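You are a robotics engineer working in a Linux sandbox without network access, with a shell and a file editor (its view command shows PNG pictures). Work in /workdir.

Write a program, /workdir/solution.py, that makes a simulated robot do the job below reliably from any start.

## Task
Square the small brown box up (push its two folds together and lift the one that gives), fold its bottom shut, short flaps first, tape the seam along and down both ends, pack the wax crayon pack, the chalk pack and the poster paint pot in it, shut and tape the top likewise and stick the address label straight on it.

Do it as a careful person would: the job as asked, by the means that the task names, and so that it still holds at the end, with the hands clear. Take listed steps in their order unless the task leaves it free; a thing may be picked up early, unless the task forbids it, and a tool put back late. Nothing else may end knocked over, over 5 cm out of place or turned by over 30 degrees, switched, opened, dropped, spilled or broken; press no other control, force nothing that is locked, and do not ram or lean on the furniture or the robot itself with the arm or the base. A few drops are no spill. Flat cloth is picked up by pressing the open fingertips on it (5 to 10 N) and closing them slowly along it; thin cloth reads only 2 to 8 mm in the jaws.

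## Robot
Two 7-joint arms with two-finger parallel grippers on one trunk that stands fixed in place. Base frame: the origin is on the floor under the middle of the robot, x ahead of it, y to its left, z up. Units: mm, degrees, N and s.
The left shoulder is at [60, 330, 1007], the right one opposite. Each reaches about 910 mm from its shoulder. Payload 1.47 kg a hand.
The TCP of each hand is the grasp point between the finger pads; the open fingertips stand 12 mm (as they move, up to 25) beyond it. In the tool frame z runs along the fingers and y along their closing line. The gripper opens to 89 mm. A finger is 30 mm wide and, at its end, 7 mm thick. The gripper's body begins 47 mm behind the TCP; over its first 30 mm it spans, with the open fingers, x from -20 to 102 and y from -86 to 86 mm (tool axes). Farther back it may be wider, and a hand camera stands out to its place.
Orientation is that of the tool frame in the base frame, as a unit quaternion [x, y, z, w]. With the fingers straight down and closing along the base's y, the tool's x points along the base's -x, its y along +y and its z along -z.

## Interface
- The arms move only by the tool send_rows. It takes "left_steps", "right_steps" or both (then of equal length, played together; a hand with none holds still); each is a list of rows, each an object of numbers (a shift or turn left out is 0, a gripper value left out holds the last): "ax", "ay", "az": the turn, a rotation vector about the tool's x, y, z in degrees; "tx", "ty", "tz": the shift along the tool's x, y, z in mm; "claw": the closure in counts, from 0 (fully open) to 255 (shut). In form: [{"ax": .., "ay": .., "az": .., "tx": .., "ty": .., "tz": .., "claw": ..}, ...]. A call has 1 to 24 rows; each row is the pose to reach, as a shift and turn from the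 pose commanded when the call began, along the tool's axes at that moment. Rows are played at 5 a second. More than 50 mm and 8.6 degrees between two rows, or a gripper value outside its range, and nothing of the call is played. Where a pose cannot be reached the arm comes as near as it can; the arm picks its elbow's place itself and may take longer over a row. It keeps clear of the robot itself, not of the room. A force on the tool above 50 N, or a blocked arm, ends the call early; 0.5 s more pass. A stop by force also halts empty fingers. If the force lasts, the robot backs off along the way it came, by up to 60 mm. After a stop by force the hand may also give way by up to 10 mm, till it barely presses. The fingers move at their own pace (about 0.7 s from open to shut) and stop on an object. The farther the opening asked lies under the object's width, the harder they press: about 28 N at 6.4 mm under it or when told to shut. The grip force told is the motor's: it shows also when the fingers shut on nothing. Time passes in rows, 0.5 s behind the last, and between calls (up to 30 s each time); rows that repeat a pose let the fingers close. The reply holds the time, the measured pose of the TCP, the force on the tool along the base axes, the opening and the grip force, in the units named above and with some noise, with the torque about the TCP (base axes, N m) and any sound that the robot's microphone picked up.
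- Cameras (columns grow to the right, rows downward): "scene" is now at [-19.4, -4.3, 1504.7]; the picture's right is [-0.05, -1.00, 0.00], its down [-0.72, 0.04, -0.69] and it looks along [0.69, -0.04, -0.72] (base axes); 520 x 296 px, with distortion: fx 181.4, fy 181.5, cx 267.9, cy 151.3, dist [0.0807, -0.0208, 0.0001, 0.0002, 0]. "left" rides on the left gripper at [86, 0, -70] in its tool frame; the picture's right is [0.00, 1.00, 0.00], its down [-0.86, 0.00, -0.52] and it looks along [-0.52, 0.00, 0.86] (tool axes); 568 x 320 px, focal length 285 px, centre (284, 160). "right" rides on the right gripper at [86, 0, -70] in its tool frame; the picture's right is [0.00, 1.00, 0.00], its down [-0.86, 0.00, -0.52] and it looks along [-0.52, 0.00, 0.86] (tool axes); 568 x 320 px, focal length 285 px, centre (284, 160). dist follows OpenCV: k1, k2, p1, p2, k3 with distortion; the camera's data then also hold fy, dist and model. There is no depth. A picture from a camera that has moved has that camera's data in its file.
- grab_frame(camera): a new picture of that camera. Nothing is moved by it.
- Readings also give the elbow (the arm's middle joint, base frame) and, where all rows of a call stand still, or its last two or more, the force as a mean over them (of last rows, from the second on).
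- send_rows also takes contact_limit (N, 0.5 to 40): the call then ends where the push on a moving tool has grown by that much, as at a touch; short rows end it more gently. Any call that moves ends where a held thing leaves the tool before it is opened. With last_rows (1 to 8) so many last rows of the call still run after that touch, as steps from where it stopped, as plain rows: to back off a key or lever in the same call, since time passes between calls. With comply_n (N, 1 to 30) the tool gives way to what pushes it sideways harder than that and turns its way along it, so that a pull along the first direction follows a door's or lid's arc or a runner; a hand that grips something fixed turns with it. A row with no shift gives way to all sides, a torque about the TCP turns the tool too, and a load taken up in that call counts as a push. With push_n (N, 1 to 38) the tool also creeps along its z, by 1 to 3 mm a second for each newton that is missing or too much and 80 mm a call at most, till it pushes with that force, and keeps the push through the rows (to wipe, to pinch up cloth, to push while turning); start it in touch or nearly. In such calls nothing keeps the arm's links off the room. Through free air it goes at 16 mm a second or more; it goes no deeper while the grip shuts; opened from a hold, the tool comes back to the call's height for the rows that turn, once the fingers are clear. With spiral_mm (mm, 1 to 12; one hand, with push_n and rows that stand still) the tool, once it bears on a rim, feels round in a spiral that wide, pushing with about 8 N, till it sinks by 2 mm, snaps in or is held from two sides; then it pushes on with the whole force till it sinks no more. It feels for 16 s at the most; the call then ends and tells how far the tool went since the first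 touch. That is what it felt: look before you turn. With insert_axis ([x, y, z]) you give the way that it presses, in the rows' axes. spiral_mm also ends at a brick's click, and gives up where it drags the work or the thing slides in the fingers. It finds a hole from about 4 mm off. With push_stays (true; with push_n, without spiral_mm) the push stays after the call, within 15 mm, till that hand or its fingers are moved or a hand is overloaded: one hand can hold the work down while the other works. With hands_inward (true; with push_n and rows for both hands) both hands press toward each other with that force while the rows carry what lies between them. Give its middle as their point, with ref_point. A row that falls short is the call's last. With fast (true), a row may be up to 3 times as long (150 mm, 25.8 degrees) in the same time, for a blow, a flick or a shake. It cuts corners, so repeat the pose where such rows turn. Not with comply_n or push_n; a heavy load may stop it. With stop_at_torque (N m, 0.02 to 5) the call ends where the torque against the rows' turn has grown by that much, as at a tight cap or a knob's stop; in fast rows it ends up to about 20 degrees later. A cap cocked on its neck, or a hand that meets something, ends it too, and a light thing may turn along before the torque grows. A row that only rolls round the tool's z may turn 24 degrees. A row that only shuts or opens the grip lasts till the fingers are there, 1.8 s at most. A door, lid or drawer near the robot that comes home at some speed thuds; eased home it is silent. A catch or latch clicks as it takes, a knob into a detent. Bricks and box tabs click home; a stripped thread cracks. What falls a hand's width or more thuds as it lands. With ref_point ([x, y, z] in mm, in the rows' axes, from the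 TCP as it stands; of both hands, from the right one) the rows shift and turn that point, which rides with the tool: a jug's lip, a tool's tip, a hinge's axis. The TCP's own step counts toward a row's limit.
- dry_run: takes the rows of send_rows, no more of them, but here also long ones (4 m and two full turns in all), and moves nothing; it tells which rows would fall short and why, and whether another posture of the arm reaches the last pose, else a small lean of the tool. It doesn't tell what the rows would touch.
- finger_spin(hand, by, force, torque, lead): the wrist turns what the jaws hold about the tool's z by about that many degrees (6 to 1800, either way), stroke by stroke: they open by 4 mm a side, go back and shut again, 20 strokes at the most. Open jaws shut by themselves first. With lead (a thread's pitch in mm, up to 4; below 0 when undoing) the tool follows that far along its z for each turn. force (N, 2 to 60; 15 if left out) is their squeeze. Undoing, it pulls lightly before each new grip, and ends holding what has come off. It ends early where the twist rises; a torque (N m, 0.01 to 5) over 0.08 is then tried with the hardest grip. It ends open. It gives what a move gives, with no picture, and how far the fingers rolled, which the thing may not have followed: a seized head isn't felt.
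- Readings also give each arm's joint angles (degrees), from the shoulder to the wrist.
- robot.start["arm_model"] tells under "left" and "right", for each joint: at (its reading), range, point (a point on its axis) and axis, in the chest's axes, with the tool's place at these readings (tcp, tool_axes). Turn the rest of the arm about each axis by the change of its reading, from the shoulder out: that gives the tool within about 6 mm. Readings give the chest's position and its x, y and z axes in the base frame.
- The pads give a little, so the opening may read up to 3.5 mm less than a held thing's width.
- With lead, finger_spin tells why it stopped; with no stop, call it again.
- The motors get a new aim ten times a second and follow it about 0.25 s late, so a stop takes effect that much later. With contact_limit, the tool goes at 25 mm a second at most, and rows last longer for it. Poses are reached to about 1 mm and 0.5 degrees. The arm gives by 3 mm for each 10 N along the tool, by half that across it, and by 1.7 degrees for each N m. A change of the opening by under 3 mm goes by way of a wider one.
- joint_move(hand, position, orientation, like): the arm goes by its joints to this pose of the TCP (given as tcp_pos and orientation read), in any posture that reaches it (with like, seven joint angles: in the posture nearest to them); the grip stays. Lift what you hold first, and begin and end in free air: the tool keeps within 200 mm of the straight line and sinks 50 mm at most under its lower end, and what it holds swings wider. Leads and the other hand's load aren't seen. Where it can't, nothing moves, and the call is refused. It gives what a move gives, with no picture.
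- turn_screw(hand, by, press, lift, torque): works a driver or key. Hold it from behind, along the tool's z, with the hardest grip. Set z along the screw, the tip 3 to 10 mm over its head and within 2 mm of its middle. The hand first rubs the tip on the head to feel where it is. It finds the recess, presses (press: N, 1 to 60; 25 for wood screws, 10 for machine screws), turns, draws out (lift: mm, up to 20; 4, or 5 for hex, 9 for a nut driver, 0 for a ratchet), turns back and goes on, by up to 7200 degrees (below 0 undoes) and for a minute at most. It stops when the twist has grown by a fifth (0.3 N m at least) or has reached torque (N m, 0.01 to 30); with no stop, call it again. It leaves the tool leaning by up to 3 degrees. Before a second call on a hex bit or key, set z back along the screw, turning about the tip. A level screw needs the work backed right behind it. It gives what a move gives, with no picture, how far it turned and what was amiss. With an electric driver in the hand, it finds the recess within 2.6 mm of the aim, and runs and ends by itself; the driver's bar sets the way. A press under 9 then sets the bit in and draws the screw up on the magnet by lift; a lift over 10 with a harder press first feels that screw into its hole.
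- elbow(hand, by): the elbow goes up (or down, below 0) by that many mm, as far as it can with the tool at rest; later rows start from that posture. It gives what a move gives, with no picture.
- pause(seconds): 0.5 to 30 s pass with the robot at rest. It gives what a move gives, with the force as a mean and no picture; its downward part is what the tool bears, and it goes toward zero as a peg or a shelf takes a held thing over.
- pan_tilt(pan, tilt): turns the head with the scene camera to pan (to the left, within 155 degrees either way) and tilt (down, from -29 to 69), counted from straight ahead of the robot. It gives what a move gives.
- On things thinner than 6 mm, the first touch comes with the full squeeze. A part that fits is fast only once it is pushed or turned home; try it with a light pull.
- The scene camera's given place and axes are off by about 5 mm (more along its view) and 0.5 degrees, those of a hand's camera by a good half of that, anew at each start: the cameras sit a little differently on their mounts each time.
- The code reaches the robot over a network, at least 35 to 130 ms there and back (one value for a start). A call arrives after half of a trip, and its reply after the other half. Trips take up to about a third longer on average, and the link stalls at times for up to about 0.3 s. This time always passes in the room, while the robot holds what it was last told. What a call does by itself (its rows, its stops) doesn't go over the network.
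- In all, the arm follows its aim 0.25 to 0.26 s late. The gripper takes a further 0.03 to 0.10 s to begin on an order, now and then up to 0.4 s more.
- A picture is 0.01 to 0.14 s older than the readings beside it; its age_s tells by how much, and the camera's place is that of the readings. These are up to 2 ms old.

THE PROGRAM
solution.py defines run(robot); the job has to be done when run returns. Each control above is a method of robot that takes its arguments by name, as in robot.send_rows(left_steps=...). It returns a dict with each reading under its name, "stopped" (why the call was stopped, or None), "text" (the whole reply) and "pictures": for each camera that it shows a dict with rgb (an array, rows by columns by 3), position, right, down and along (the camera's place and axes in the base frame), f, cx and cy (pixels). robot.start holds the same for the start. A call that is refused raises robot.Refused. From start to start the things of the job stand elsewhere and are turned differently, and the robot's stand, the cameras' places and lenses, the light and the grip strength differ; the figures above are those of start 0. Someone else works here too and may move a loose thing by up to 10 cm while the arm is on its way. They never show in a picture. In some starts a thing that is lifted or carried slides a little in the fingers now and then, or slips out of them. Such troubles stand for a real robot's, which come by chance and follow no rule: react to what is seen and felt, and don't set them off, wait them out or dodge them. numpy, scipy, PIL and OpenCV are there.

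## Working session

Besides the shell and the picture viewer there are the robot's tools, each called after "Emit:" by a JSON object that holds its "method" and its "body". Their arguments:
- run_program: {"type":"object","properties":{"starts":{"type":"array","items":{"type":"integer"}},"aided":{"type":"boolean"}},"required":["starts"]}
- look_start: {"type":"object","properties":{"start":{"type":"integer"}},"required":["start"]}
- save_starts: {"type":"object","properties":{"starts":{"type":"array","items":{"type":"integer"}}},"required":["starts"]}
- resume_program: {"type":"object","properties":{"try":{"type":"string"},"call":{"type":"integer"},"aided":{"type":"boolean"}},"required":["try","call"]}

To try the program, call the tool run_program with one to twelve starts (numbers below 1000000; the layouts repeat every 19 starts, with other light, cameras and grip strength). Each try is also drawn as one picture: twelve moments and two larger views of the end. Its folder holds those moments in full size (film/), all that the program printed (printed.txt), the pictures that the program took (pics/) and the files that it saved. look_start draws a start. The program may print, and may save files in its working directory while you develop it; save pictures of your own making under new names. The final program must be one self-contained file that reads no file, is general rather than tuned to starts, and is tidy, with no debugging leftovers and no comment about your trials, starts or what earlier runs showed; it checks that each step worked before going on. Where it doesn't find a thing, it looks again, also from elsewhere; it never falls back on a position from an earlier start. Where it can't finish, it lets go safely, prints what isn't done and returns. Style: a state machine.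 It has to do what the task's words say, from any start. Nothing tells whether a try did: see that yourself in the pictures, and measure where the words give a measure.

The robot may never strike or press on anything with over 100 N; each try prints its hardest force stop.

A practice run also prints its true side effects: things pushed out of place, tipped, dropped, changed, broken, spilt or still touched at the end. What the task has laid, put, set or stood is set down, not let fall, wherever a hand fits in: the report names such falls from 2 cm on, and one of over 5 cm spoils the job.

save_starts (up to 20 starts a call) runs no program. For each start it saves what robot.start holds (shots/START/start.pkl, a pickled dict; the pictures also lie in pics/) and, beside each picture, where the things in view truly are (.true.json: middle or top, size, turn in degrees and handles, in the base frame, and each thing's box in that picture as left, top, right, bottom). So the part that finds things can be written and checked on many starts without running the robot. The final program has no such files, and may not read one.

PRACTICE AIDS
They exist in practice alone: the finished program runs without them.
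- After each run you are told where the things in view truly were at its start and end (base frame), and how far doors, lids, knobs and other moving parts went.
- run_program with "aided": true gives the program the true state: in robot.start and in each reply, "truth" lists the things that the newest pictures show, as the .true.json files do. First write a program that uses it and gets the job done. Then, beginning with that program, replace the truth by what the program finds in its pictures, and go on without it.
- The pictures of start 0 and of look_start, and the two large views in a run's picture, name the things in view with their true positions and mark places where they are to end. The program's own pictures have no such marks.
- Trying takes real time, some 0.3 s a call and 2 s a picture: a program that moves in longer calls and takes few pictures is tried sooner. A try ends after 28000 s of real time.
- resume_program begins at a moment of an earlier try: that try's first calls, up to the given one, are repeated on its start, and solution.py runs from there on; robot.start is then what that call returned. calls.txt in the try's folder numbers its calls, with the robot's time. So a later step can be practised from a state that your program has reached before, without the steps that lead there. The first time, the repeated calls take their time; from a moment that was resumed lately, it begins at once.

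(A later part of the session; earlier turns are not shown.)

```bash
cd /workdir; cat src/b_arms.py src/c_vision.py
```

```text
# ---------------------------------------------------------------- moving

class Arms:
    """Moves the hands through poses of the base frame and keeps the newest readings."""

    ROWS = 24

    def __init__(self, robot):
        self.robot = robot
        self.readings = dict(robot.start)
        self.aim = {hand: self.pose(hand) for hand in HANDS}
        self.carrying = set()
        self.heard = []

    def call(self, control, **arguments):
        try:
            reply = getattr(self.robot, control)(**arguments)
        except self.robot.Refused as refusal:
            raise Trouble(f"{control} was refused: {refusal}") from refusal
        self.readings.update(reply)
        for sounds in re.findall(r"heard: (.*)", reply.get("text", "")):
            self.heard += re.findall(r"\w+", sounds)
        return reply

    def pose(self, hand):
        R = Rotation.from_quat(self.readings[hand + "_orientation"]).as_matrix()
        return Pose(np.array(self.readings[hand + "_tcp_pos"], float), R)

    def force(self, hand):
        return np.array(self.readings[hand + "_contact_force"], float)

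    def opening(self, hand):
        return float(self.readings[hand + "_gripper_width"])

    def picture(self, hand):
        return self.call("grab_frame", camera=hand)["pictures"][hand]

    def rest(self, seconds=0.5):
        self.call("pause", seconds=seconds)

    def move(self, left=None, right=None, openings=None, step=40.0, swing=7.5, gently=False,
             touch=None, loaded=False):
        """Go straight through the poses (one or a list for each hand); True if a touch ended it.

        openings gives a hand one opening, or one for each of its poses. A loaded move goes on
        from the pose last aimed at, and so keeps the push that the hand has.
        """
        goals = {hand: [poses] if isinstance(poses, Pose) else list(poses)
                 for hand, poses in zip(HANDS, (left, right)) if poses is not None}
        if not loaded:
            self.aim.update({hand: self.pose(hand) for hand in goals})
        stages = []
        for i in range(max(map(len, goals.values()))):
            stage = {}
            for hand, poses in goals.items():
                wanted = np.atleast_1d((openings or {}).get(hand, np.nan))
                stage[hand] = poses[min(i, len(poses) - 1)], wanted[min(i, len(wanted) - 1)]
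            stages.append(stage)
        options = {"contact_limit": touch} if touch else {}
        rows, hitches = self.rows_through(stages, step, swing, gently), 0
        while rows:
            reply = self.send(rows[:self.ROWS], **options)
            why = reply["stopped"] or ""
            if not why and "out of reach" not in reply["text"]:
                self.aim.update({hand: pose for hand, (pose, _) in rows[:self.ROWS][-1].items()})
                rows = rows[self.ROWS:]
                continue
            self.aim.update({hand: self.pose(hand) for hand in goals})
            if "as much as" in why:
                return True
            self.excuse(why, reply["text"], hitches)
            hitches += 1
            done = int(re.search(r"row (\d+)", why or reply["text"]).group(1))
            rows = self.rows_through(rows[min(done, len(rows) - 1):], step, swing, False)
        return False

    def excuse(self, why, text, hitches):
        """Let a move go on after a stop that did no harm."""
        if not why:
            short = re.search(r"short by ([\d.]+) mm and ([\d.]+) degrees", text)
            need(short and float(short.group(1)) < 12 and float(short.group(2)) < 5 and hitches < 3,
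                 "a pose was out of reach")
            return
        need("left the tool" in why and hitches < 3, why.split(";")[0])
        for hand in self.carrying:
            need(f"{hand} hand" not in why or self.opening(hand) > 2, f"the {hand} hand lost its load")

    def rows_through(self, stages, step, swing, gently):
        """Cut the way through the stages into rows."""
        rows, start = [], dict(self.aim)
        for stage in stages:
            length = max(max(norm(pose.p - start[hand].p) / step, norm(start[hand].turn_to(pose)) / swing)
                         for hand, (pose, _) in stage.items())
            count = max(1, int(np.ceil(length * (np.pi / 2 if gently else 1))))
            for share in np.arange(1, count + 1) / count:
                share = (1 - cos(180 * share)) / 2 if gently else share
                rows.append({hand: (start[hand].toward(pose, share), opening)
                             for hand, (pose, opening) in stage.items()})
            start = {hand: pose for hand, (pose, _) in stage.items()}
        return rows

    def send(self, rows, **options):
        for hand in rows[0]:
            aim, steps = self.aim[hand], []
            for pose, opening in (row[hand] for row in rows):
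                values = [*(aim.R.T @ (pose.p - aim.p)), *aim.turn_to(pose)]
                steps.append(dict(zip(("tx", "ty", "tz", "ax", "ay", "az"), map(float, values))))
                if not np.isnan(opening):
                    steps[-1]["claw"] = float(np.clip(255 * (1 - opening / FULL_OPENING), 0, 255))
            options[hand + "_steps"] = steps
        return self.call("send_rows", **options)

    def go(self, hand, poses, opening=np.nan, **options):
        """Move one hand."""
        return self.move(**{hand: poses}, openings={hand: opening}, **options)

    def shift(self, hand, shift, **options):
        return self.go(hand, self.pose(hand).shifted(shift), **options)

    def grip(self, hand, opening):
        """Set the fingers (0 squeezes) and tell the opening they came to."""
        self.carrying.discard(hand)
        self.go(hand, self.aim[hand], opening, loaded=True)
        return self.opening(hand)

    def press(self, hand, force, rows=8):
        """Push down with this force, and go on pushing till the hand is moved."""
        down = [float(value) for value in -self.aim[hand].R[2]]
        for _ in range(4):
            reply = self.send([{hand: (self.aim[hand], np.nan)}] * rows, push_n=force, insert_axis=down, push_stays=True)
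            self.aim[hand] = self.pose(hand)
            if not reply["stopped"] and self.force(hand)[2] > 0.7 * force:
                return
        raise Trouble(f"the {hand} hand found nothing to press on")

    def lower_elbow(self, hand, height):
        self.call("elbow", hand=hand, by=float(height - self.readings[hand + "_elbow"][2]))
        need(self.readings[hand + "_elbow"][2] < height + 25, f"the {hand} elbow did not come down")

    def swing(self, hand, pose, joints):
        """Go by the joints to a pose in free air, in the posture nearest to these joint angles."""
        reply = self.call("joint_move", hand=hand, position=[float(value) for value in pose.p],
                          orientation=[float(value) for value in Rotation.from_matrix(pose.R).as_quat()],
                          like=list(joints))
        self.aim[hand] = self.pose(hand)
        need(not reply["stopped"] and norm(self.aim[hand].p - pose.p) < 15, f"the {hand} arm was held up")


# ---------------------------------------------------------------- seeing

def tinted(rgb, tint):
    """How much each pixel has of the tint; it drops by about 1 across a clear edge."""
    total = rgb.sum(axis=-1) + 12
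    red, green, blue = np.moveaxis(rgb, -1, 0) / total
    return {"brown": lambda: (red - blue) / 0.14,
            "orange": lambda: np.maximum(red - blue, 0) / 0.22,
            "blue": lambda: (blue - red) / 0.25,
            "yellow": lambda: np.maximum(green - blue, 0.06) / 0.25,
            "teal": lambda: np.maximum(green - red, 0) * (green > 0.85 * blue) / 0.12,
            "red": lambda: (red - green) / 0.25,
            "hub": lambda: (red - green) / 0.15,
            "white": lambda: np.log(rgb.min(axis=-1) + 4) / 0.3}[tint]()


class Outline(NamedTuple):
    """Spots on a shape's outline in one view, each at a share of the way between two corners."""
    first: np.ndarray
    second: np.ndarray
    share: np.ndarray
    outward: np.ndarray
    tint: np.ndarray

    def points(self, shape):
        corners = np.vstack([solid for _, solid in shape])
        return corners[self.first] + self.share[:, None] * (corners[self.second] - corners[self.first])


class View:
    """A picture of a hand camera, with the hands blanked out."""

    def __init__(self, picture, mount, hands):
        self.position = np.array(picture["position"], float)
        self.axes = np.column_stack([picture[axis] for axis in ("right", "down", "along")])
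        self.focus, self.centre = picture["f"], np.array([picture["cx"], picture["cy"]]) - 0.5
        self.mount = mount              # how the camera sits off its stated place: shift and turn
        self.rgb = cv2.GaussianBlur(np.float32(picture["rgb"]), (0, 0), 0.8)
        self.tints = {}
        hidden = np.zeros(self.rgb.shape[:2], np.uint8)
        for pose, opening in hands:
            for low, high in hand_blocks(opening):
                corners = swept(low, *np.diag(high - low)) @ pose.R.T + pose.p
                if ((corners - self.position) @ self.axes[:, 2]).min() > 15:
                    cv2.fillConvexPoly(hidden, cv2.convexHull(np.int32(self.project(corners))), 1)
        self.rgb[cv2.dilate(hidden, np.ones((11, 11))) > 0] = np.nan

    def project(self, points):
        axes = self.axes @ Rotation.from_rotvec(self.mount[3:], degrees=True).as_matrix()
        local = (points - self.position) @ axes - self.mount[:3]
        return self.centre + self.focus * local[..., :2] / np.maximum(local[..., 2:], 5)

    def sample(self, tint, pixels):
        """The tint at these pixels; not a number where nothing is seen."""
        if tint not in self.tints:
            self.tints[tint] = np.float32(tinted(self.rgb, tint))
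        return cv2.remap(self.tints[tint], np.float32(pixels), None, cv2.INTER_LINEAR,
                         borderMode=cv2.BORDER_CONSTANT, borderValue=np.nan)

    def outline(self, shape, pitch):
        """Spots that many pixels apart, wherever no solid of the same tint or a later one is in the way."""
        pixels = [self.project(solid) for _, solid in shape]
        hulls = [cv2.convexHull(np.float32(corners), returnPoints=False)[:, 0] for corners in pixels]
        rims = [corners[hull] for corners, hull in zip(pixels, hulls)]
        sides = [np.roll(rim, -1, axis=0) - rim for rim in rims]
        lengths = [np.linalg.norm(side, axis=1) + 1e-9 for side in sides]
        normals = [side[:, ::-1] * [1, -1] / length[:, None] for side, length in zip(sides, lengths)]
        spots, first_corner = [], 0
        for i, (tint, solid) in enumerate(shape):
            ends = np.cumsum(lengths[i])
            way = np.linspace(0, ends[-1], int(np.clip(ends[-1] / pitch, 4, 300)), endpoint=False) + 1e-6
            side = np.minimum(np.searchsorted(ends, way), len(ends) - 1)
            share = 1 - (ends[side] - way) / lengths[i][side]
            beside = rims[i][side] + share[:, None] * sides[i][side] + 1.5 * normals[i][side]
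            free = np.ones(len(way), bool)
            for j, (other, _) in enumerate(shape):
                if j > i or j < i and other == tint:
                    depth = ((beside[:, None] - rims[j]) * normals[j]).sum(axis=2).max(axis=1)
                    free &= depth > (0 if other == tint else 4)
            side, corners = side[free], first_corner + hulls[i]
            spots.append((corners[side], np.roll(corners, -1)[side], share[free], normals[i][side], np.full(len(side), tint)))
            first_corner += len(solid)
        return Outline(*map(np.concatenate, zip(*spots)))

    def profiles(self, outline, pixels):
        """The tints at pixels given for each spot of the outline."""
        values = np.full(pixels.shape[:2], np.nan)
        for tint in set(outline.tint):
            values[outline.tint == tint] = self.sample(tint, pixels[outline.tint == tint])
        return values

    def edges(self, shape, reach):
        """The outline, and for each spot: whether it is seen, and the edge's pixel and clarity."""
        outline = self.outline(shape, 5)
        pixels = self.project(outline.points(shape))
        offsets = np.arange(-reach - 2, reach + 2.1, 0.5)
        profiles = self.profiles(outline, pixels[:, None] + offsets[:, None] * outline.outward[:, None])
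        drops = profiles[:, :-6] - profiles[:, 6:]
        peaks = (drops[:, 1:-1] >= drops[:, :-2]) & (drops[:, 1:-1] > drops[:, 2:])
        clarity, offsets = np.where(peaks, np.clip(drops[:, 1:-1], 0, 1), 0), offsets[4:-4]
        best = np.argmax(clarity * (1 - 0.3 * np.abs(offsets) / reach), axis=1)
        seen = ~np.isnan(drops[:, len(offsets) // 2 + 1])
        return outline, seen, pixels + offsets[best, None] * outline.outward, clarity[np.arange(len(best)), best] * seen


class Eyes:
    """Finds things by laying the outlines of their shapes on the edges in the pictures."""

    MOUNT_SPREAD = (3, 3, 4, 0.3, 0.3, 0.3)

    def __init__(self):
        self.mounts = np.zeros((2, 6))

    def view(self, arms, hand):
        picture = arms.picture(hand)
        return View(picture, self.mounts[HANDS.index(hand)], [(arms.pose(side), arms.opening(side)) for side in HANDS])

    def fit(self, views, things, calibrate=False, reaches=(12, 8, 5, 3, 2)):
        """The things, moved to fit the views best; calibrating, the cameras' mounts are fitted too."""
        spreads = [thing.SPREAD for thing in things] + [2 * self.MOUNT_SPREAD] * calibrate
        spread, cuts = np.concatenate(spreads), np.cumsum([len(part) for part in spreads])

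        def varied(values):
            parts = np.split(values * spread, cuts)
            if calibrate:
                self.mounts[:] = parts[len(things)].reshape(2, 6)
            return [thing.varied(*part) for thing, part in zip(things, parts)]

        def shape(values):
            return [solid for thing in varied(values) for solid in thing.shape()]

        def misfits(values):
            now = shape(values)
            return np.concatenate([
                ((view.project(outline.points(now)) - pixels) * outline.outward).sum(axis=1) * (clarity > 0.25) * clarity
                for view, (outline, _, pixels, clarity) in zip(views, found)] + [2 * values])

        values = np.zeros(len(spread))
        if calibrate:
            values[-12:] = self.mounts.ravel() / spread[-12:]
        for reach in reaches:
            found = [view.edges(shape(values), reach) for view in views]
            values = least_squares(misfits, values, loss="cauchy", f_scale=reach / 3, max_nfev=6).x
        return varied(values)

    @staticmethod
    def support(views, thing):
        """Which share of the thing's outline lies on edges; what no view shows half of counts less."""
        found = [view.edges(thing.shape(), 2)[1::2] for view in views]
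        shown = max(seen.mean() for seen, _ in found)
        return sum((clarity > 0.35).sum() for _, clarity in found) / max(1, sum(seen.sum() for seen, _ in found)) * min(1, shown / 0.5)

    @staticmethod
    def candidates(views, guess, extent, turns):
        """The likeliest places within the extent (x and y) around a guess, the best first."""
        tiles = [np.linspace(-half, half, 2 * int(np.ceil(half / 90)) + 1)[1::2] for half in extent]
        steps = [np.arange(-half / len(tile), half / len(tile) + 1, 6) for half, tile in zip(extent, tiles)]
        shifts = np.array(list(itertools.product(*steps, [0])))
        found = []
        for x, y, angle in itertools.product(*tiles, turns):
            shape, scores = guess.varied(x, y, angle).shape(), np.zeros(len(shifts))
            for view in views:
                outline = view.outline(shape, 12)
                pixels = view.project(outline.points(shape)[:, None] + shifts)
                inside, outside = (view.profiles(outline, pixels + side * outline.outward[:, None]) for side in (-4, 4))
                scores += np.nansum(np.clip(inside - outside, -1, 1), axis=0) / max(1, len(pixels))
            found.append((scores.max(), *(shifts[scores.argmax(), :2] + [x, y]), angle))
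        return [guess.varied(*place) for _, *place in sorted(found, reverse=True)]

    def best_fit(self, views, guess, extent):
        """The support and the fit of the thing, sought near the guess and then within the extent."""
        fits = []
        for within, turns in (((24, 24), (0,)), (extent, guess.TURNS)):
            for start in self.candidates(views, guess, within, turns)[:3]:
                fit = self.fit(views, [start])[0]
                fits.append((self.support(views, fit), fit))
            best = max(fits, key=lambda pair: pair[0])
            if best[0] > 0.78:
                break
        return best

    def find(self, views, guess, extent=(140, 140)):
        """The thing as the views show it, or None."""
        support, fit = self.best_fit(views, guess, extent)
        return fit if support > 0.6 else None
```

```bash
cd /workdir; sed -n 1,380p src/d_job.py
```

```text
# ---------------------------------------------------------------- the job

HOME = {"left": Pose(np.array([590.0, 330.0, 1060.0]), upright(0)),
        "right": Pose(np.array([480.0, -470.0, 1070.0]), upright(0))}
LEVEL = Pose(np.array([700.0, 330.0, 1000.0]), upright(0, 80))    # here the left wrist is bent upward
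EDGEWISE = Pose(np.array([620.0, 170.0, 980.0]), frame(X, Y))
BY_THE_GUN = Pose(np.array([580.0, -470.0, 1060.0]), upright(-60))
PLAIN_POSTURE = (0, 0, 0, 90, 0, 90, 0)
WINGED_POSTURE = (-40, 14, 43, 89, -9, 81, 3)
PINCH_POSTURE = (45, 0, 0, 143, -100, 80, 52)
GUN_POSTURE = (15, 15, -40, 90, 10, 80, 40)
LABEL_POSTURE = (60, 39, -35, 136, 31, -70, 103)
WORK_X, WORK_Y, WORK_ANGLE = 625.0, (-255.0, -190.0), 57.0   # where both arms get at all of the box
GOODS = (CRAYONS, CHALK, POT)
RECOVERY = {"fetch": "free_hands", "pass_on": "free_hands", "pack": "free_hands", "take_gun": "take_gun"}


class Job:
    """The state machine: each state does one step, checks it and names the next state."""

    def __init__(self, arms, eyes):
        self.arms, self.eyes = arms, eyes
        self.state = "survey"
        self.tube = self.box = self.gun = self.gun_home = self.gun_grasp = self.grasp = self.work_place = self.mat = None
        self.taped, self.skew = False, 0
        self.things = {}
        self.packed = []

    def run(self):
        setbacks = Counter()
        while self.state:
            try:
                self.state = getattr(self, self.state)()
            except Trouble as trouble:
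                print(f"{self.state}: {trouble}")
                setbacks[self.state] += 1
                if self.state not in RECOVERY or setbacks[self.state] > 3:
                    return self.give_up()
                self.state = RECOVERY[self.state]

    def give_up(self):
        print("Not done:", self.state)

    def free_hands(self):
        arms = self.arms
        for hand in HANDS:
            need(arms.opening(hand) < 2 or hand not in arms.carrying, "a hand is still full")
            arms.grip(hand, 20)
        return "fetch"

    # ---- helpers

    def look(self, *hands):
        return [self.eyes.view(self.arms, hand) for hand in hands]

    def seek(self, hand, views, guess, extent=(140, 140)):
        """Find a thing in the views or, failing that, with this hand's camera from other places."""
        angle = bearing(self.arms.pose(hand).R[:, 1]) + 90
        elsewhere = [guess.middle + shift for shift in (0 * X, 110 * Y, -110 * Y, -110 * X)]
        while not (found := self.eyes.find(views, guess, extent)):
            need(elsewhere, f"the {guess.name} is nowhere to be seen")
            view = view_from_above(hand, at_height(elsewhere.pop(0), TABLE), 480, angle)
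            self.arms.go(hand, [within_reach(hand, self.arms.pose(hand).at_height(view.p[2])), view], gently=True)
            views = self.look(hand)
        return found

    def go_home(self, hand, by_way_of=()):
        """Take the hand to its rest, and undo the elbow's drift."""
        self.arms.go(hand, [*by_way_of, HOME[hand]])
        self.arms.swing(hand, HOME[hand], PLAIN_POSTURE)

    def box_view(self, hand):
        box = self.box
        if hand == "left":
            return looking(box.point(260, 0, 230), box.point(20, 0, -40), box.angle - 90)
        return looking(box.point(0, -200, 280), box.point(0, 0, -50), box.angle - 180)

    def observe_box(self, *hands):
        """Take these hands to their views of the box, and measure it anew."""
        self.arms.move(**{hand: self.box_view(hand) for hand in hands}, gently=True,
                       openings=dict.fromkeys(hands, FULL_OPENING))
        self.box = self.seek(hands[-1], self.look(*hands), self.box)
        return self.box

    def obstacles(self, but=None):
        things = [thing for name, thing in self.things.items() if name != but]
        return things + self.gun.blocks() + ([self.box.block()] if self.box else [])

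    def room(self, pose, opening, but=None, load=np.empty((0, 3))):
        """How far the hand in this pose, with a load's points, stays from the things around."""
        points = np.vstack([hand_points(opening), load]) @ pose.R.T + pose.p
        return min(thing.distance(points) for thing in self.obstacles(but))

    # ---- states

    def survey(self):
        """Look the table over; views of the flat box from several sides calibrate the hand cameras."""
        arms, eyes = self.arms, self.eyes
        for hand in ("right", "left"):
            arms.swing(hand, HOME[hand], PLAIN_POSTURE)
        arms.move(left=looking([660, 120, 1200], [660, 120, 0], 0), gently=True,
                  right=looking([660, -400, 1230], [660, -400, 0], 0), openings=dict.fromkeys(HANDS, FULL_OPENING))
        views = overview = self.look("right", "left")
        tube = self.seek("right", overview[:1], Tube(np.array([690, -80, TABLE + 2]), 0), (90, 180))
        for hand, sides in (("right", ((75, 0), (-75, 0))), ("left", ((-70, 270), (80, 270)))):
            for angle, aside in sides:
                view = looking(tube.middle + [-50, aside, 420], tube.middle + aside / 4 * Y, angle)
                arms.go(hand, [arms.pose(hand)._replace(R=upright(0, 20)), within_reach(hand, view)], gently=True)
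                views = views + self.look(hand)
            self.go_home(hand)
        mat = eyes.best_fit(overview, Thing(MAT, at_height(tube.middle, TABLE), 0, SIZES[MAT]), (80, 80))[1]
        self.mat, self.tube = eyes.fit(views, [mat, tube], calibrate=True)
        self.work_place = np.array([max(WORK_X, self.mat.foot[0] - 75), np.clip(self.mat.foot[1] + 28, *WORK_Y), self.mat.top[2]])

        beside_mat = Gun(np.array([860, self.mat.foot[1] - 330, TABLE + 29]), 15)
        self.gun = self.gun_home = self.seek("right", overview[:1], beside_mat, (150, 120))
        for name in (*GOODS, LABEL):
            guess = Thing(name, np.array([730, 130, TABLE + (name == LABEL) * SIZES[FEEDER][2]]), 0, SIZES[name])
            self.things[name] = self.seek("left", overview, guess, (220, 260))
        label = self.things[LABEL]
        self.things[FEEDER] = Thing(FEEDER, at_height(label.foot, TABLE), label.angle, SIZES[FEEDER])
        return "straighten"

    def fold_fingers(self, angle):
        """Both hands' poses, facing this heading, on the mat just outside the flat box's folds."""
        tube = self.tube
        axes, away = turn(Z, angle), heading(tube.angle)
        spare = abs(sin(angle - tube.angle)) * tube.right
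        lefts = [touching(tube.fold - 15 * tube.right - 14 * spare + shift * away,
                          axes @ turn(Y, -pitch) @ turn(X, -10) @ upright(0), -Z)
                 for pitch in (28, 34, 40, 46) for shift in (5, -15, 25)]
        rights = [touching(tube.fold + 402 * tube.right + 8 * spare + shift * away,
                           axes @ turn(Y, -pitch) @ turn(X, 2) @ upright(-90), -Z)
                  for pitch in (0, 8, 16, 24) for shift in (-8, -25, 12)]
        return [max(poses, key=lambda pose: min(self.room(pose, 0), 12, EASY_SPAN + 12 - span(hand, pose.shifted(60 * Z))))
                for hand, poses in zip(HANDS, (lefts, rights))]

    def meet_folds(self, angle):
        """Stand a finger beside each fold of the flat box, and bring both up to it."""
        arms = self.arms
        for _ in range(3):
            left, right = self.fold_fingers(angle)
            arms.move(left=within_reach("left", left.shifted(150 * Z)), gently=True,
                      right=within_reach("right", right.shifted(170 * Z)), openings=dict.fromkeys(HANDS, FULL_OPENING))
            was, self.tube = self.tube, self.seek("right", self.look("right", "left"), self.tube)
            if norm(self.tube.fold - was.fold) < 25:
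                break
        tube = self.tube
        left, right = self.fold_fingers(angle + tube.angle - was.angle)
        arms.move(left=[within_reach("left", left.shifted(110 * Z)), left.shifted(60 * Z), left.shifted(22 * Z)],
                  right=[within_reach("right", right.shifted(110 * Z)), right.shifted(60 * Z), right.shifted(22 * Z)],
                  openings=dict.fromkeys(HANDS, 0))
        ways = []
        for hand, pose, height, gap in (("left", left, 0.5, 12), ("right", right, 8, -13)):
            need(arms.go(hand, pose.shifted(-12 * Z), touch=3), "a finger found no mat")
            landed = arms.pose(hand)
            log("landed", hand, landed.p[2] - pose.p[2], arms.force(hand), self.mat.distance(hand_points(0) @ pose.R.T + pose.p))
            need(landed.p[2] < pose.p[2] + 4.5, "a finger came down on the box")
            if self.mat.distance(hand_points(0) @ pose.R.T + pose.p) > 1:
                height += self.mat.size[2]
            ways.append([landed.shifted(height * Z), landed.shifted(height * Z + gap * tube.right)])
        arms.move(*ways, step=6)
        return [way[-1] for way in ways]

    def straighten(self):
        """If the flat box lies askew or cramped, turn it to the mat's middle between two fingers."""
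        arms, goal = self.arms, Tube(self.mat.top - 15 * X + 187 * heading(87), -3.0)
        if -15 < self.tube.angle < 6 and min(self.room(pose, 0) for pose in self.fold_fingers(self.tube.angle)) > 5:
            return "square_up"
        left, right = self.meet_folds(goal.angle)
        tube = self.tube

        def carried(pose):
            offset = pose.backed(-finger_length(0)).p - tube.middle
            return [fingertips_at(tube.middle + share * (goal.middle - tube.middle)
                                  + turn(Z, share * (goal.angle - tube.angle)) @ offset, pose.R)
                    for share in np.linspace(0, 1, 9)]

        arms.move(left=carried(left), right=carried(right.shifted(-14 * tube.right)), step=10, loaded=True)
        apart = {"left": -12 * goal.right, "right": 14 * goal.right}
        arms.move(**{hand: [arms.pose(hand).shifted(apart[hand] + up * Z) for up in (1, 60)] for hand in HANDS}, step=20)
        self.tube = goal
        return "square_up"

    def square_up(self):
        """Push the two folds of the flat box together and lift the right one, which gives."""
        arms = self.arms
        left, right = self.meet_folds(self.tube.angle)
        tube = self.tube

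        def lifted(angle, squeeze, higher=0):
            return right.shifted((150 * sin(angle) + higher) * Z - (150 * (1 - cos(angle)) + squeeze) * tube.right)

        arms.go("right", lifted(0, 26), step=8, loaded=True)
        push = arms.force("right") @ tube.right
        need(push > 7, "the folds slipped from the fingers")
        firm = np.clip(26 * 24 / push, 30, 48)
        arms.go("right", lifted(0, firm), step=5, loaded=True)
        arms.go("right", lifted(12, firm), step=3, loaded=True)
        arms.go("right", [lifted(20, 31, -3), lifted(30, 27, -3), lifted(45, 24, -4)], step=8, loaded=True)
        squeeze = 24
        while arms.force("right") @ tube.right > 18:
            need(arms.force("right") @ tube.right < 38, "the fold did not give")
            squeeze += 5
            arms.go("right", lifted(45, squeeze, -4), step=2, loaded=True)
        for arcs in ([(60, 24, -5), (72, 24, -5)], [(62, 9, 3), (50, -5, 5), (40, -22, 5)]):
            arms.go("right", [lifted(*arc) for arc in arcs], step=10, loaded=True)
            arms.rest(4)
        arms.move(left=left.shifted(-10 * tube.right + 50 * Z), step=20,
                  right=arms.pose("right").shifted(20 * tube.right + 80 * Z))
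        arms.move(left=[arms.pose("left").backed(130), HOME["left"]], openings=dict.fromkeys(HANDS, FULL_OPENING),
                  right=[arms.pose("right").at_height(1000),
                         view_from_above("right", tube.middle - 30 * tube.right, 450, tube.angle)], gently=True)
        self.tube = self.seek("right", self.look("right"), replace(tube, opened=47.0))
        need(self.tube.opened > 25, "the box stayed flat")
        return "stand_up"

    @staticmethod
    def tube_section(opened):
        """The corners of the box's section and the pinch of its upper flap, from its left fold."""
        wall = np.array([0, -150 * cos(opened), 150 * sin(opened)])
        corners = np.array([0 * Y, -224 * Y, wall, wall - 224 * Y])
        R = np.column_stack([-Y, -Z, X]) @ turn(Y, 30) @ turn(Z, 180)
        return corners, Pose(wall + [10 - TUBE / 2, -70, CARD / 2], R)

    def stand_up(self):
        """Bend the box past square so that it stays open, and stand it with its bottom up."""
        arms, tube = self.arms, self.tube

        def holding(fold, axes, opened):
            pinch = self.tube_section(opened)[1]
            return Pose(fold + axes @ pinch.p, axes @ pinch.R)

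        start = tube.fold + CARD * Z
        pinch = holding(start, turn(Z, tube.angle), tube.opened)
        arms.go("right", HOME["right"])
        arms.swing("right", Pose(np.array([520.0, -220.0, 1020.0]), self.tube_section(0)[1].R), PINCH_POSTURE)
        arms.go("right", pinch.backed(70), 55, gently=True)
        arms.go("right", pinch, step=20)
        need(1.5 < arms.grip("right", 0) < 7, "the fingers missed the flap")
        arms.carrying.add("right")
        fold = np.array([660, tube.middle[1] + 40, start[2] + 1])
        arms.go("right", [holding(start + share * (fold - start) + 2 * Z,
                                  turn(Z, tube.angle * (1 - share)) @ turn(X, -64 * share), tube.opened)
                          for share in np.linspace(0, 1, 9)[1:]], step=20, swing=5)
        bends = [holding(fold - 2 * Z, turn(X, -roll), opened)
                 for opened, roll in ((60, 58), (79, 48), (100, 37), (118, 27), (133, 18))]
        arms.go("right", bends, step=12, swing=5, loaded=True)
        arms.rest(25)                   # the creases take a set only in time
        arms.go("right", bends[3:0:-1], step=12, swing=5, loaded=True)

        corners = self.tube_section(79)[0]
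        middle = corners.mean(axis=0)
        corners = np.vstack([corners + TUBE / 2 * X, corners - TUBE / 2 * X]) - middle
        start = fold + turn(X, -48) @ middle

        def carried(share, height):
            axes = turn(Z, WORK_ANGLE * share) @ turn(Y, 90 * share) @ turn(X, -48 * (1 - share))
            z = self.work_place[2] + height - (corners @ axes.T)[:, 2].min()
            return holding(at_height(start + share * (self.work_place - start), z) - axes @ middle, axes, 79)

        arms.go("right", [carried(share, 30) for share in np.linspace(0, 1, 11)] + [carried(1, 12)], step=20, swing=5)
        need(arms.go("right", carried(1, -10), touch=3), "the box did not come to stand")
        arms.grip("right", 40)
        arms.go("right", arms.pose("right").backed(65), step=20)
        aside = np.array([440.0, -560.0, 1080.0])
        arms.go("right", [arms.pose("right").shifted(40 * Z - 40 * X), arms.pose("right")._replace(p=aside)])
        arms.swing("right", Pose(aside, upright(-90)), PLAIN_POSTURE)
        self.box = Box(self.work_place, WORK_ANGLE, bottom_up=True, shear=-11.0)
        return "fold_short_flaps"

    def fold_short_flaps(self):
        """Push both short flaps in at once; the open right hand then holds both down."""
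        arms = self.arms
        self.go_home("left")
        arms.swing("left", HOME["left"], WINGED_POSTURE)
        arms.lower_elbow("left", 1190)          # or the wrist would lock straight at the near end
        box = self.observe_box(*HANDS)

        def pushing(flap, folded, radius, offset, lean):
            stage = replace(box, shear=box.shear * np.clip(1 - folded / 50, 0, 1))
            point, _, into = stage.on_flap(flap, max(folded, box.flaps[flap] - 16), radius, offset)
            return touching(point, box.leaning(lean, 0, -box.along if flap == "near" else -box.across), into)

        # The two pushes are offset so that they square the box too.
        left = [pushing("near", folded, radius, -20, 62) for folded, radius in
                ((-90, 56), (10, 56), (30, 56), (50, 55), (70, 54), (85, 52), (102, 50))]
        right = [reachable("right", (pushing("far", folded, radius, 5, lean) for lean in range(least, 30, 2)))
                 for folded, radius, least in
                 ((-90, 56, 8), (10, 56, 8), (30, 57, 4), (50, 58, 0), (70, 59, 0), (83, 60, 0), (92, 60, 0))]
        arms.move(left=left[0].backed(45), right=within_reach("right", right[0].shifted(55 * Z)),
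                  openings=dict.fromkeys(HANDS, 0))
        arms.move(left=left[0], right=[right[0].shifted(25 * Z), right[0]], step=20)
        need(not arms.move(left=left[1:], right=right[1:], step=8, touch=20), "a short flap jammed")
        need(min(arms.force(hand)[2] for hand in HANDS) > 0.5, "a short flap slipped from the finger")
        left, right = pushing("near", 102, 50, 15, 62), pushing("far", 92, 60, -36, 0)
        arms.move(left=left, right=right, step=8, loaded=True)
        R, openings = right.R, np.linspace(0, FULL_OPENING, 9)[1:]
        arms.go("right", [fingertips_at(box.point(-52 * (1 - opening / FULL_OPENING), -36, -6), R, opening)
                          for opening in openings], openings, step=20, loaded=True)
        hold = arms.aim["right"]
        arms.go("left", left.backed(60).shifted(20 * Z), step=15)
        arms.go("right", [hold.shifted(-18 * Z), hold.shifted(-7 * Z)], step=6, loaded=True)
        self.box = replace(box, shear=0.0, flaps={**box.flaps, "far": 97.0, "near": 97.0})
        box = self.observe_box("left")
        need(min(box.flaps["far"], box.flaps["near"]) > 80, "a short flap sprang up")
        return "fold_long_flaps"

    def fold_long_flaps(self):
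        """The left hand rolls one long flap over the short ones, the right one folds the other."""
        arms, box = self.arms, self.box

        def rolling(folded, lift=0.0):
            point, out, into = box.on_flap("left", folded, 58, HALF_LENGTH - 16)
            return Pose(point + (CARD / 2 - lift) * into, frame(-box.along * cos(20) - out * sin(20), out))

        def straddling(folded, inward=22.0):
            point = box.on_flap("right", folded, 55)[0]
            return fingertips_at(point + inward * box.across, upright(box.angle - 90), 44)

        pinch = rolling(box.flaps["left"])
        arms.go("left", pinch.backed(70), 45)
        arms.go("left", pinch, step=25)
        need(1.5 < arms.grip("left", 0) < 7, "the fingers missed the long flap")
        arms.go("left", [rolling(folded) for folded in (15, 30, 45, 60, 75)], step=8, loaded=True)

        start = box.flaps["right"]
        arms.shift("right", 110 * Z - 10 * box.across, step=20)
        arms.go("right", straddling(start, 0).shifted(55 * Z), 44)
        arms.go("right", straddling(start, 0), step=15)
        need(not arms.go("right", [straddling(folded) for folded in (start, 15, 30, 45, 60, 73)], step=8, touch=20),
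             "a long flap jammed")
        arms.go("left", rolling(75, 3), 10, loaded=True)
        arms.go("left", rolling(75, 3).backed(60), step=10, loaded=True)
        arms.go("right", straddling(89), step=5, loaded=True)
        arms.press("right", 10)

        hold = fingertips_at(box.point(82, 0, 12), box.leaning(55, 0, -box.along), 50)
        arms.go("left", [hold.shifted(40 * Z + 40 * box.along), hold.shifted(25 * Z)], 50)
        arms.go("left", hold.shifted(3 * Z), step=10)
        arms.press("left", 20)
        arms.shift("right", 60 * Z, step=20)
        self.box = replace(box, flaps=dict.fromkeys(box.flaps, 90.0))
        box = self.observe_box("right")
        need(min(box.flaps.values()) > 82, "the flaps do not lie flat")
        return "take_gun"

    # ---- taping

    def gun_on_box(self, along, up, tilt):
        """The hand's pose for the roller's middle over the seam, the gun tilted forward."""
        box = self.box
        ahead = -Z * cos(tilt) - box.along * sin(tilt)
        axes = np.column_stack([ahead, np.cross(ahead, box.across), -box.across])
        return Pose(box.point(along, 0, up) + axes @ self.gun_grasp.p, axes @ self.gun_grasp.R)

    def gun_aloft(self):
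        """The hand's pose for the gun hanging in free air beside the box."""
        return Gun(np.zeros(3), -20).hand(self.gun_grasp, roll=70)._replace(p=np.array([600.0, -450.0, 1040.0]))

    def take_gun(self):
        """Take the tape gun by the front of its handle, the fingers tilted if it lies far off."""
        arms = self.arms
        view = view_from_above("right", self.gun.point(-130, 30), 320, self.gun.angle)
        arms.go("right", BY_THE_GUN, FULL_OPENING)
        arms.swing("right", BY_THE_GUN, GUN_POSTURE)
        arms.go("right", view, gently=True)
        for final in (False, True):
            self.gun = self.seek("right", self.look("right"), self.gun)
            tilt = max(gun.tilt_needed() for gun in (self.gun, self.gun_home)[:1 + self.taped])
            self.gun_grasp = Gun.grasp(tilt)
            grasp = self.gun.hand(self.gun_grasp)
            if not final:
                arms.go("right", within_reach("right", grasp.backed(110)), gently=True)
        arms.go("right", grasp.backed(55), 44)
        need(not arms.go("right", grasp, touch=10), "the fingers came down on the gun")
        need(18 < arms.grip("right", 0) < 26, "the fingers missed the gun's handle")
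        arms.carrying.add("right")
```

```bash
cd /workdir; sed -n 380,720p src/d_job.py
```

```text
        arms.carrying.add("right")
        arms.go("right", self.gun.hand(self.gun_grasp, 25, 4), step=10, swing=3)
        if self.taped or tilt:
            return "lay_gun"
        arms.go("right", within_reach("right", self.gun.hand(self.gun_grasp, 70, 15)), step=10, swing=3)
        arms.go("right", self.gun_aloft(), step=25, swing=6, gently=True)
        return "tape"

    def roller_place(self):
        """Where the roller is, along the seam and over the box's upper face."""
        pose = self.arms.pose("right")
        offset = pose.p - pose.R @ self.gun_grasp.R.T @ self.gun_grasp.p - self.box.point()
        return offset @ self.box.along, offset[2]

    def tape(self):
        """Run the tape up the far end, along the seam and down the near end, and cut it."""
        arms, at = self.arms, self.gun_on_box
        lean = next((lean for lean in (-15, -10) if span("right", at(-142, -58, lean)) < EASY_SPAN), -5)
        arms.go("right", [at(-150, 30, 5), at(-142, -58, lean)], step=25, swing=6, gently=True)
        need(arms.go("right", at(-108, -58, lean), touch=2), "the roller did not meet the box")
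        wall = self.roller_place()[0]
        self.box = box = replace(self.box, foot=self.box.foot + (wall + 125.3) * self.box.along)
        arms.heard.clear()
        corner = [at(-121.3 + 10 * (1 - cos(angle)), 14 * sin(angle) + 2, (lean - 5) / 2) for angle in (30, 60, 90)]
        arms.go("right", [at(-121.3, -58, lean), at(-121.3, -5, lean), *corner, at(-98, 17, -5)], step=5, loaded=True)
        need(arms.go("right", at(-98, 2, -5), touch=2.5, loaded=True), "the roller did not meet the seam")
        self.gun_grasp = self.gun_grasp.shifted((12.3 - self.roller_place()[1]) * X)
        arms.go("right", [at(-90, 9, -5), at(0, 9, -5)], step=6, loaded=True)
        need("rip" in arms.heard, "the tape did not take on the box")

        hold = touching(box.point(25, 58), box.leaning(35, 30, heading(box.angle - 56)), -Z)
        arms.shift("left", 30 * Z, step=15)
        arms.go("left", [hold.shifted(45 * Z + 70 * box.along + 20 * box.across), hold.shifted(25 * Z)], 0)
        arms.go("left", hold.shifted(4 * Z), step=10)
        arms.press("left", 18)

        arms.go("right", [at(40, 8.5, 10), at(70, 8, 30), at(108, 7, 50)], step=7, loaded=True)
        arms.go("right", [at(116, 4.5, 57), at(121, -0.5, 64), at(123, -8, 70)], step=3, swing=3, loaded=True)
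        end = 123.0
        while arms.force("right")[2] > 0.5:     # the roller still rests on the edge
            end += 3
            need(end < 140, "the roller did not get round the near edge")
            arms.go("right", at(end, -8, 70), step=3, loaded=True)
        for down in (-22, -42, -63):
            end += np.clip(arms.force("right") @ box.along - 5, -3, 3) / 2
            arms.go("right", at(end, down, 70), step=5, loaded=True)
        arms.heard.clear()
        for tilt in (55, 48, 44, 40, 36, 32, 28):
            blade = 26.1 * cos(tilt) - 11.3 * sin(tilt)
            arms.go("right", at(end + max(0, blade - 12), down, tilt), step=8, swing=3, loaded=True)
            if "snap" in arms.heard:
                break
        arms.go("right", at(152, down, tilt), step=6, loaded=True)
        arms.go("right", [at(165, 40, 30), at(0, 80, 10)], step=20)
        need("snap" in arms.heard, "the tape was not cut")
        arms.shift("left", 50 * Z + 10 * box.across, step=15)
        self.taped = True
        return "lay_gun"

    def lay_gun(self):
        """Lay the gun in its place or, if that takes another grasp, as near to it as this one reaches."""
        arms, grasp = self.arms, self.gun_grasp
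        spot = self.gun_home.hand(grasp if self.taped else Gun.grasp(0), 25)
        self.gun = replace(self.gun_home, roller=self.gun_home.roller + within_reach("right", spot, 8 * (not self.taped)).p - spot.p)
        if arms.pose("right").p[2] > 900:
            arms.go("right", [self.gun_aloft(), within_reach("right", self.gun.hand(grasp, 70, 15))],
                    step=25, swing=6, gently=True)
        arms.go("right", [self.gun.hand(grasp, 25, 4), self.gun.hand(grasp, 8)], step=10, swing=3)
        need(arms.go("right", self.gun.hand(grasp, -10), touch=6), "the gun did not come to rest")
        arms.grip("right", 44)
        arms.go("right", arms.pose("right").backed(70))
        astray = norm(self.gun.roller - self.gun_home.roller) > 30
        if not self.taped or astray and not self.box.bottom_up:
            return "take_gun"
        arms.go("right", BY_THE_GUN)
        return "check_tape"

    def check_tape(self):
        box = self.observe_box(*HANDS)
        self.arms.go("right", reachable("right", (looking(box.point(along, -190, 130), box.point(-70, 0, -30), box.angle - 160)
                                                  for along in range(-260, -150, 10))), gently=True)
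        self.look("right")
        self.arms.go("right", self.box_view("right"))
        self.go_home("left")
        return "turn_over" if box.bottom_up else "take_label"

    def turn_over(self):
        """Pinch one of the flaps that the box stands on, and turn the box onto its bottom."""
        arms, box = self.arms, self.box
        goal = Box(self.work_place, WORK_ANGLE, bottom_up=False)

        def turned(angle):
            share = np.clip((angle - 30) / 120, 0, 1)
            R = turn(Z, share * (goal.angle - box.angle)) @ turn(box.along, angle)
            middle = box.foot + share * (goal.foot - box.foot) + (90 + 45 * np.sqrt(abs(sin(angle)))) * Z
            return Pose(middle + R @ (100 * box.along - HALF_WIDTH * box.across - 71 * Z), R @ frame(-box.along, Z))

        def clear_of(pose):
            return Pose(pose.backed(80).p + 110 * Z, turn(box.across, 25) @ pose.R)

        pinch = turned(0)
        hold = fingertips_at(box.point(-10), upright(box.angle - 180), FULL_OPENING)
        aside = Pose(np.array([540.0, 40.0, 1000.0]), upright(-35, 80))
        arms.go("left", [LEVEL, aside, clear_of(pinch)], 26)
        arms.go("right", [hold.shifted(60 * Z), hold.shifted(3 * Z)], step=25)
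        free = arms.pose("right")
        arms.press("right", 22)
        drag = (arms.pose("right").p - free.p) @ box.across
        arms.go("right", arms.aim["right"].shifted(-1.2 * drag * box.across), loaded=True)
        arms.go("left", [pinch.backed(55), pinch.backed(42)], step=25)
        for sway in (2, -2, 4, -4, 0):
            if not arms.go("left", pinch, step=5, touch=9):
                break
            steady = arms.aim["right"]          # swaying the box frees the short flap, which has to give way
            arms.go("right", [steady.shifted(sway * box.across), steady], step=1, loaded=True)
        else:
            raise Trouble("the fingers did not get round the flap")
        need(1.5 < arms.grip("left", 0) < 7, "the fingers missed the flap")
        arms.carrying.add("left")
        arms.shift("right", 30 * Z, step=20)
        arms.go("right", Pose(HOME["right"].p + [60, -40, 0], upright(-80)))
        arms.go("left", [turned(angle) for angle in (2, 6, *range(15, 166, 15), 172)], step=15)
        arms.go("left", turned(180).shifted(12 * Z), step=8)
        need(arms.go("left", turned(180).shifted(-14 * Z), touch=6), "the box did not come to stand")
        steady = Pose(arms.pose("left").p - 140 * goal.along, goal.leaning(10, 0, -goal.along))
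        arms.go("right", [within_reach("right", steady.shifted(110 * Z)), steady.backed(55), steady], 34, step=25)
        need(1.5 < arms.grip("right", 0) < 7, "the fingers missed the flap")
        arms.grip("left", 12)
        arms.go("left", arms.pose("left").backed(55), step=10)
        arms.grip("right", 24)
        arms.go("right", arms.pose("right").backed(60), step=15)
        self.go_home("left", [clear_of(turned(180)), Pose(aside.p + [20, 80, 30], aside.R @ turn(Z, -90)), LEVEL])
        self.box, self.taped = replace(goal, flaps={**goal.flaps, "near": 17.0}), False
        self.observe_box("right")
        return "spread_flaps"

    def spread_flaps(self):
        """Open the hand inside the box, which bends the long flaps out of its way."""
        arms, box = self.arms, self.box

        def inside(up):
            return Pose(box.point(15, 0, up), upright(box.angle - 90))

        arms.go("right", inside(130), 20)
        need(not arms.go("right", inside(-25), touch=5), "the hand did not get into the box")
        for opening, up in ((55, -29), (68, -35), (80, -41), (FULL_OPENING, -47)):
            arms.go("right", inside(up), opening, loaded=True)
        arms.grip("right", 20)
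        arms.go("right", inside(140))
        self.observe_box("right")
        return "fetch"

    # ---- packing

    def grasps(self, good, hand):
        """The ways in which the hand can take the good, best first, each as (room, pose)."""
        angles = np.arange(0, 360, 15) if good.name == POT else good.angle + np.array([0, 180])
        ahead = bearing(good.foot - SHOULDERS[hand])
        ways = []
        for angle, tilt in itertools.product(angles, (0,) if hand == "right" else (0, 15, -15, 30, -30, 45)):
            twist = abs(wrap(angle - ahead))
            lowest = good.foot[2] + 5 + 24 * cos(tilt) + 15 * abs(sin(tilt))
            pose = Pose(at_height(good.foot, max(lowest, good.top[2] - 2)), upright(angle, tilt))
            if hand == "right" and good.name != POT:
                pose = pose.shifted(25 * heading(angle)).at_height(max(pose.p[2], good.foot[2] + 33))
            if twist < 130 and max(span(hand, pose), span(hand, pose.backed(80))) < EASY_SPAN + 6:
                room = min(self.room(pose.backed(back), good.size[1] + 22, good.name) for back in (0, 40))
                ways.append((min(room, 20) - 0.15 * abs(tilt) - 0.03 * twist, room, pose))
        return [(room, pose) for _, room, pose in sorted(ways, key=lambda way: -way[0])]

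    def best_grasp(self, good):
        """The right hand's grasp if it has one with room enough, else the left hand's."""
        ways = [(hand, *way) for hand in ("right", "left") for way in self.grasps(good, hand)[:1]]
        need(ways, f"the {good.name} is out of reach")
        hand, _, pose = max(ways, key=lambda way: min(way[1], 6))
        return hand, pose

    def outline(self, good, pose):
        """Points on the good in the tool frame of a hand that holds it in this pose."""
        grid = np.array(list(itertools.product(np.linspace(-0.5, 0.5, 5), (-0.5, 0, 0.5), (0, 0.5, 1))))
        return (good.foot + grid * good.size @ turn(Z, good.angle).T - pose.p) @ pose.R

    def turn_hand(self, hand, goal, height):
        """Go to the goal at a safe height, the hand turning by way of straight ahead."""
        start = self.arms.pose(hand)
        ahead = bearing(goal.p - SHOULDERS[hand])
        twists = [wrap(bearing(pose.R[:, 1]) + 90 - ahead) for pose in (start, goal)]
        middle = Pose((start.p + goal.p) / 2, upright(ahead + np.mean(twists)))
        way = [start, middle, goal] if abs(twists[0] - twists[1]) > 90 else [start, goal]
        way = [within_reach(hand, pose.at_height(max(height, pose.p[2]))) for pose in way]
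        self.arms.go(hand, way + [goal], step=35, gently=True)

    def fetch(self):
        """Take up the next good; the left hand passes on what the right one cannot reach."""
        arms = self.arms
        name = GOODS[len(self.packed)]
        for _ in range(4):
            good = self.things[name]
            hand, grasp = self.best_grasp(good)
            other = HANDS[hand == "left"]
            if other == "left":
                self.turn_hand(other, HOME[other], 900)
            arms.grip(hand, FULL_OPENING)
            self.turn_hand(hand, within_reach(hand, grasp.backed(110)), 980 if hand == "right" else 900)
            self.things[name] = self.seek(hand, self.look(hand), good)
            good, was = self.things[name], good
            if norm(good.foot - was.foot) < 15 and self.best_grasp(good)[0] == hand:
                break
        else:
            raise Trouble(f"the {name} does not stay in place")
        grasp = min((pose for _, pose in self.grasps(good, hand)), key=lambda pose: norm(grasp.turn_to(pose)))
        arms.go(hand, grasp.backed(45), good.size[1] + 22)
        need(not arms.go(hand, grasp, touch=8), f"the fingers came down on the {name}")
        need(abs(arms.grip(hand, 0) + 1.5 - good.size[1]) < 5, f"the fingers missed the {name}")
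        arms.carrying.add(hand)
        load = self.outline(good, grasp)
        sidesteps = [0 * X] + [45 * heading(angle) for angle in range(90, 271, 45)]
        sidestep = max(sidesteps, key=lambda step: min(12, *(
            self.room(grasp.shifted(step + up * Z), good.size[1], name, load) for up in (10, 35, 60, 85))))
        arms.go(hand, [grasp.shifted(8 * Z), grasp.shifted(sidestep + 10 * Z),
                       within_reach(hand, grasp.shifted(sidestep + 80 * Z))], step=20)
        self.grasp = grasp
        return "pack" if hand == "right" else "pass_on"

    def pass_on(self):
        """The left hand sets its good down on a free spot that the right hand reaches."""
        arms, grasp = self.arms, self.grasp
        good = self.things[GOODS[len(self.packed)]]
        load, choices = self.outline(good, grasp), []
        facing = bearing(grasp.R[:, 1]) + 90
        for x, y, angle in itertools.product((-117, -87, -57), range(-60, 161, 20), range(-90, 61, 30)):
            foot = np.array([self.mat.foot[0] + x, y, good.foot[2]])
            R = turn(Z, angle - facing)
            pose = Pose(foot + R @ (grasp.p - good.foot), R @ grasp.R)
            if span("left", pose.backed(60)) < EASY_SPAN:
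                room = self.room(pose, good.size[1] + 14, good.name, load)
                moved = replace(good, foot=foot, angle=good.angle + angle - facing)
                reach = span("right", Pose(foot + 140 * Z, upright(0)))
                choices.append((min(room, 25) - 0.3 * max(0, reach - 590) - 0.02 * abs(angle), room, pose, moved))
        choices.sort(key=lambda choice: -choice[0])
        spot = next(((pose, moved) for _, room, pose, moved in choices
                     if room > 8 and any(room > 10 for room, _ in self.grasps(moved, "right")[:1])), None)
        need(spot, f"there is no free spot for the {good.name}")
        pose, moved = spot
        self.turn_hand("left", within_reach("left", pose.shifted(100 * Z)), 885)
        arms.go("left", pose.shifted(12 * Z), step=25)
        need(arms.go("left", pose.shifted(-12 * Z), touch=3), f"the {good.name} did not come to rest")
        arms.grip("left", good.size[1] + 14)
        self.things[good.name] = moved
        arms.go("left", arms.pose("left").backed(70), step=25)
        return "fetch"

    def pack(self):
        """Set the good down in the box: the packs on each other, the pot beside them."""
        arms, box = self.arms, self.box
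        good = self.things[GOODS[len(self.packed)]]
        held = self.grasp.p[2] - good.foot[2]
        if good.name == POT:
            R, base, way = upright(box.angle + 60), 0, [(-40, 150), (-47, 60), (-47, 0)]
        else:
            R, way = upright(box.angle - 60), [(-5, 150), (-5, 63), (8, 28), (20, -2)]
            base = sum(SIZES[name][2] for name in self.packed)
        poses = [Pose(box.point(along, 0, up), R) for along, up in way]
        rest = poses[-1].at_height(box.foot[2] + FLOOR + base + held)
        self.turn_hand("right", poses[0], 985)
        arms.go("right", poses[0].shifted(-20 * Z), step=20)
        need(arms.go("right", poses[1:] + [rest.shifted(-10 * Z)], touch=4), f"the {good.name} found no rest")
        need(arms.pose("right").p[2] < rest.p[2] + 26, f"the {good.name} did not go down into the box")
        arms.grip("right", good.size[1] + 5)
        self.packed.append(self.things.pop(good.name).name)
        arms.shift("right", (good.size[2] - held + 32) * Z, step=15)
        arms.grip("right", 20)
        arms.go("right", poses[::-1], step=25)
        self.turn_hand("right", self.box_view("right"), 985)
        self.observe_box("right")
        return "fetch" if len(self.packed) < len(GOODS) else "fold_short_flaps"

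    # ---- the label

    @staticmethod
    def edgewise(point, angle, dip, skew):
        """Fingers one over the other on a sheet that runs along the heading and dips, skew to it."""
        return Pose(point, turn(Z, angle) @ turn(Y, dip) @ turn(Z, skew) @ frame(X, Y))

    def take_label(self):
        """Pinch the label's overhanging end and lift it off the feeder."""
        arms, label = self.arms, self.things[LABEL]
        arms.go("left", view_from_above("left", label.foot, 260, label.angle), gently=True)
        label = self.seek("left", self.look("left"), label)
        self.go_home("left")
        end = label.foot - 82 * heading(label.angle)

        self.skew = next((skew for skew in range(0, -40, -5) if norm(
            self.edgewise(end, label.angle, 15, skew).backed(255).p - SHOULDERS["left"]) < 580), -40)

        def near(back, up, dip):
            return self.edgewise(end - back * heading(label.angle) + up * Z, label.angle, dip, self.skew)

        arms.go("left", [LEVEL, EDGEWISE])
        arms.swing("left", EDGEWISE, LABEL_POSTURE)
        arms.go("left", [near(70, 150, 0), near(60, 55, 0), near(31, 17, 15)], 20)
        need(not arms.go("left", near(8, 4, 15), touch=8), "the fingers met the feeder")
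        arms.grip("left", 0)
        arms.go("left", near(16, 55, 15), step=10)
        arms.go("left", near(60, 190, 0), step=15)
        return "stick_label"

    def stick_label(self):
        """Lay the label along one long flap, from its free end on, and press it down."""
        arms = self.arms
        box = self.observe_box("right")
        way = [self.edgewise(box.point(along, 39, up), box.angle - 90, dip, self.skew) for along, up, dip in
               ((60, 140, 0), (60, 100, 0), (68, 70, 5), (78, 45, 12), (86, 25, 20), (88, 20, 25))]
        arms.move(left=way[0], right=looking(box.point(0, -200, 130), box.point(0, 39, 30), box.angle - 180),
                  step=20, gently=True)
        self.look("right")
        arms.go("left", way[1:], step=6)

        def press(along):
            pose = fingertips_at(box.point(along, 38), upright(box.angle - 180), 70)
            arms.go("right", pose.shifted(45 * Z), 70)
            arms.go("right", pose.shifted(4 * Z), step=15)
            arms.press("right", 12, rows=6)

        press(-20)
        arms.go("left", way[-1].shifted(4 * Z), 10)
        arms.go("left", way[-1].shifted(4 * Z + 60 * box.along), step=5)
        arms.go("left", way[-1].shifted(60 * Z + 120 * box.along), step=20)
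        for along in (35, -38):
            arms.shift("right", 25 * Z, step=20)
            press(along)
        arms.shift("right", 60 * Z, step=20)
        arms.go("left", EDGEWISE)
        self.observe_box("right")
        self.go_home("right")
        return None


def run(robot):
    job = Job(Arms(robot), Eyes())
    job.run()
```

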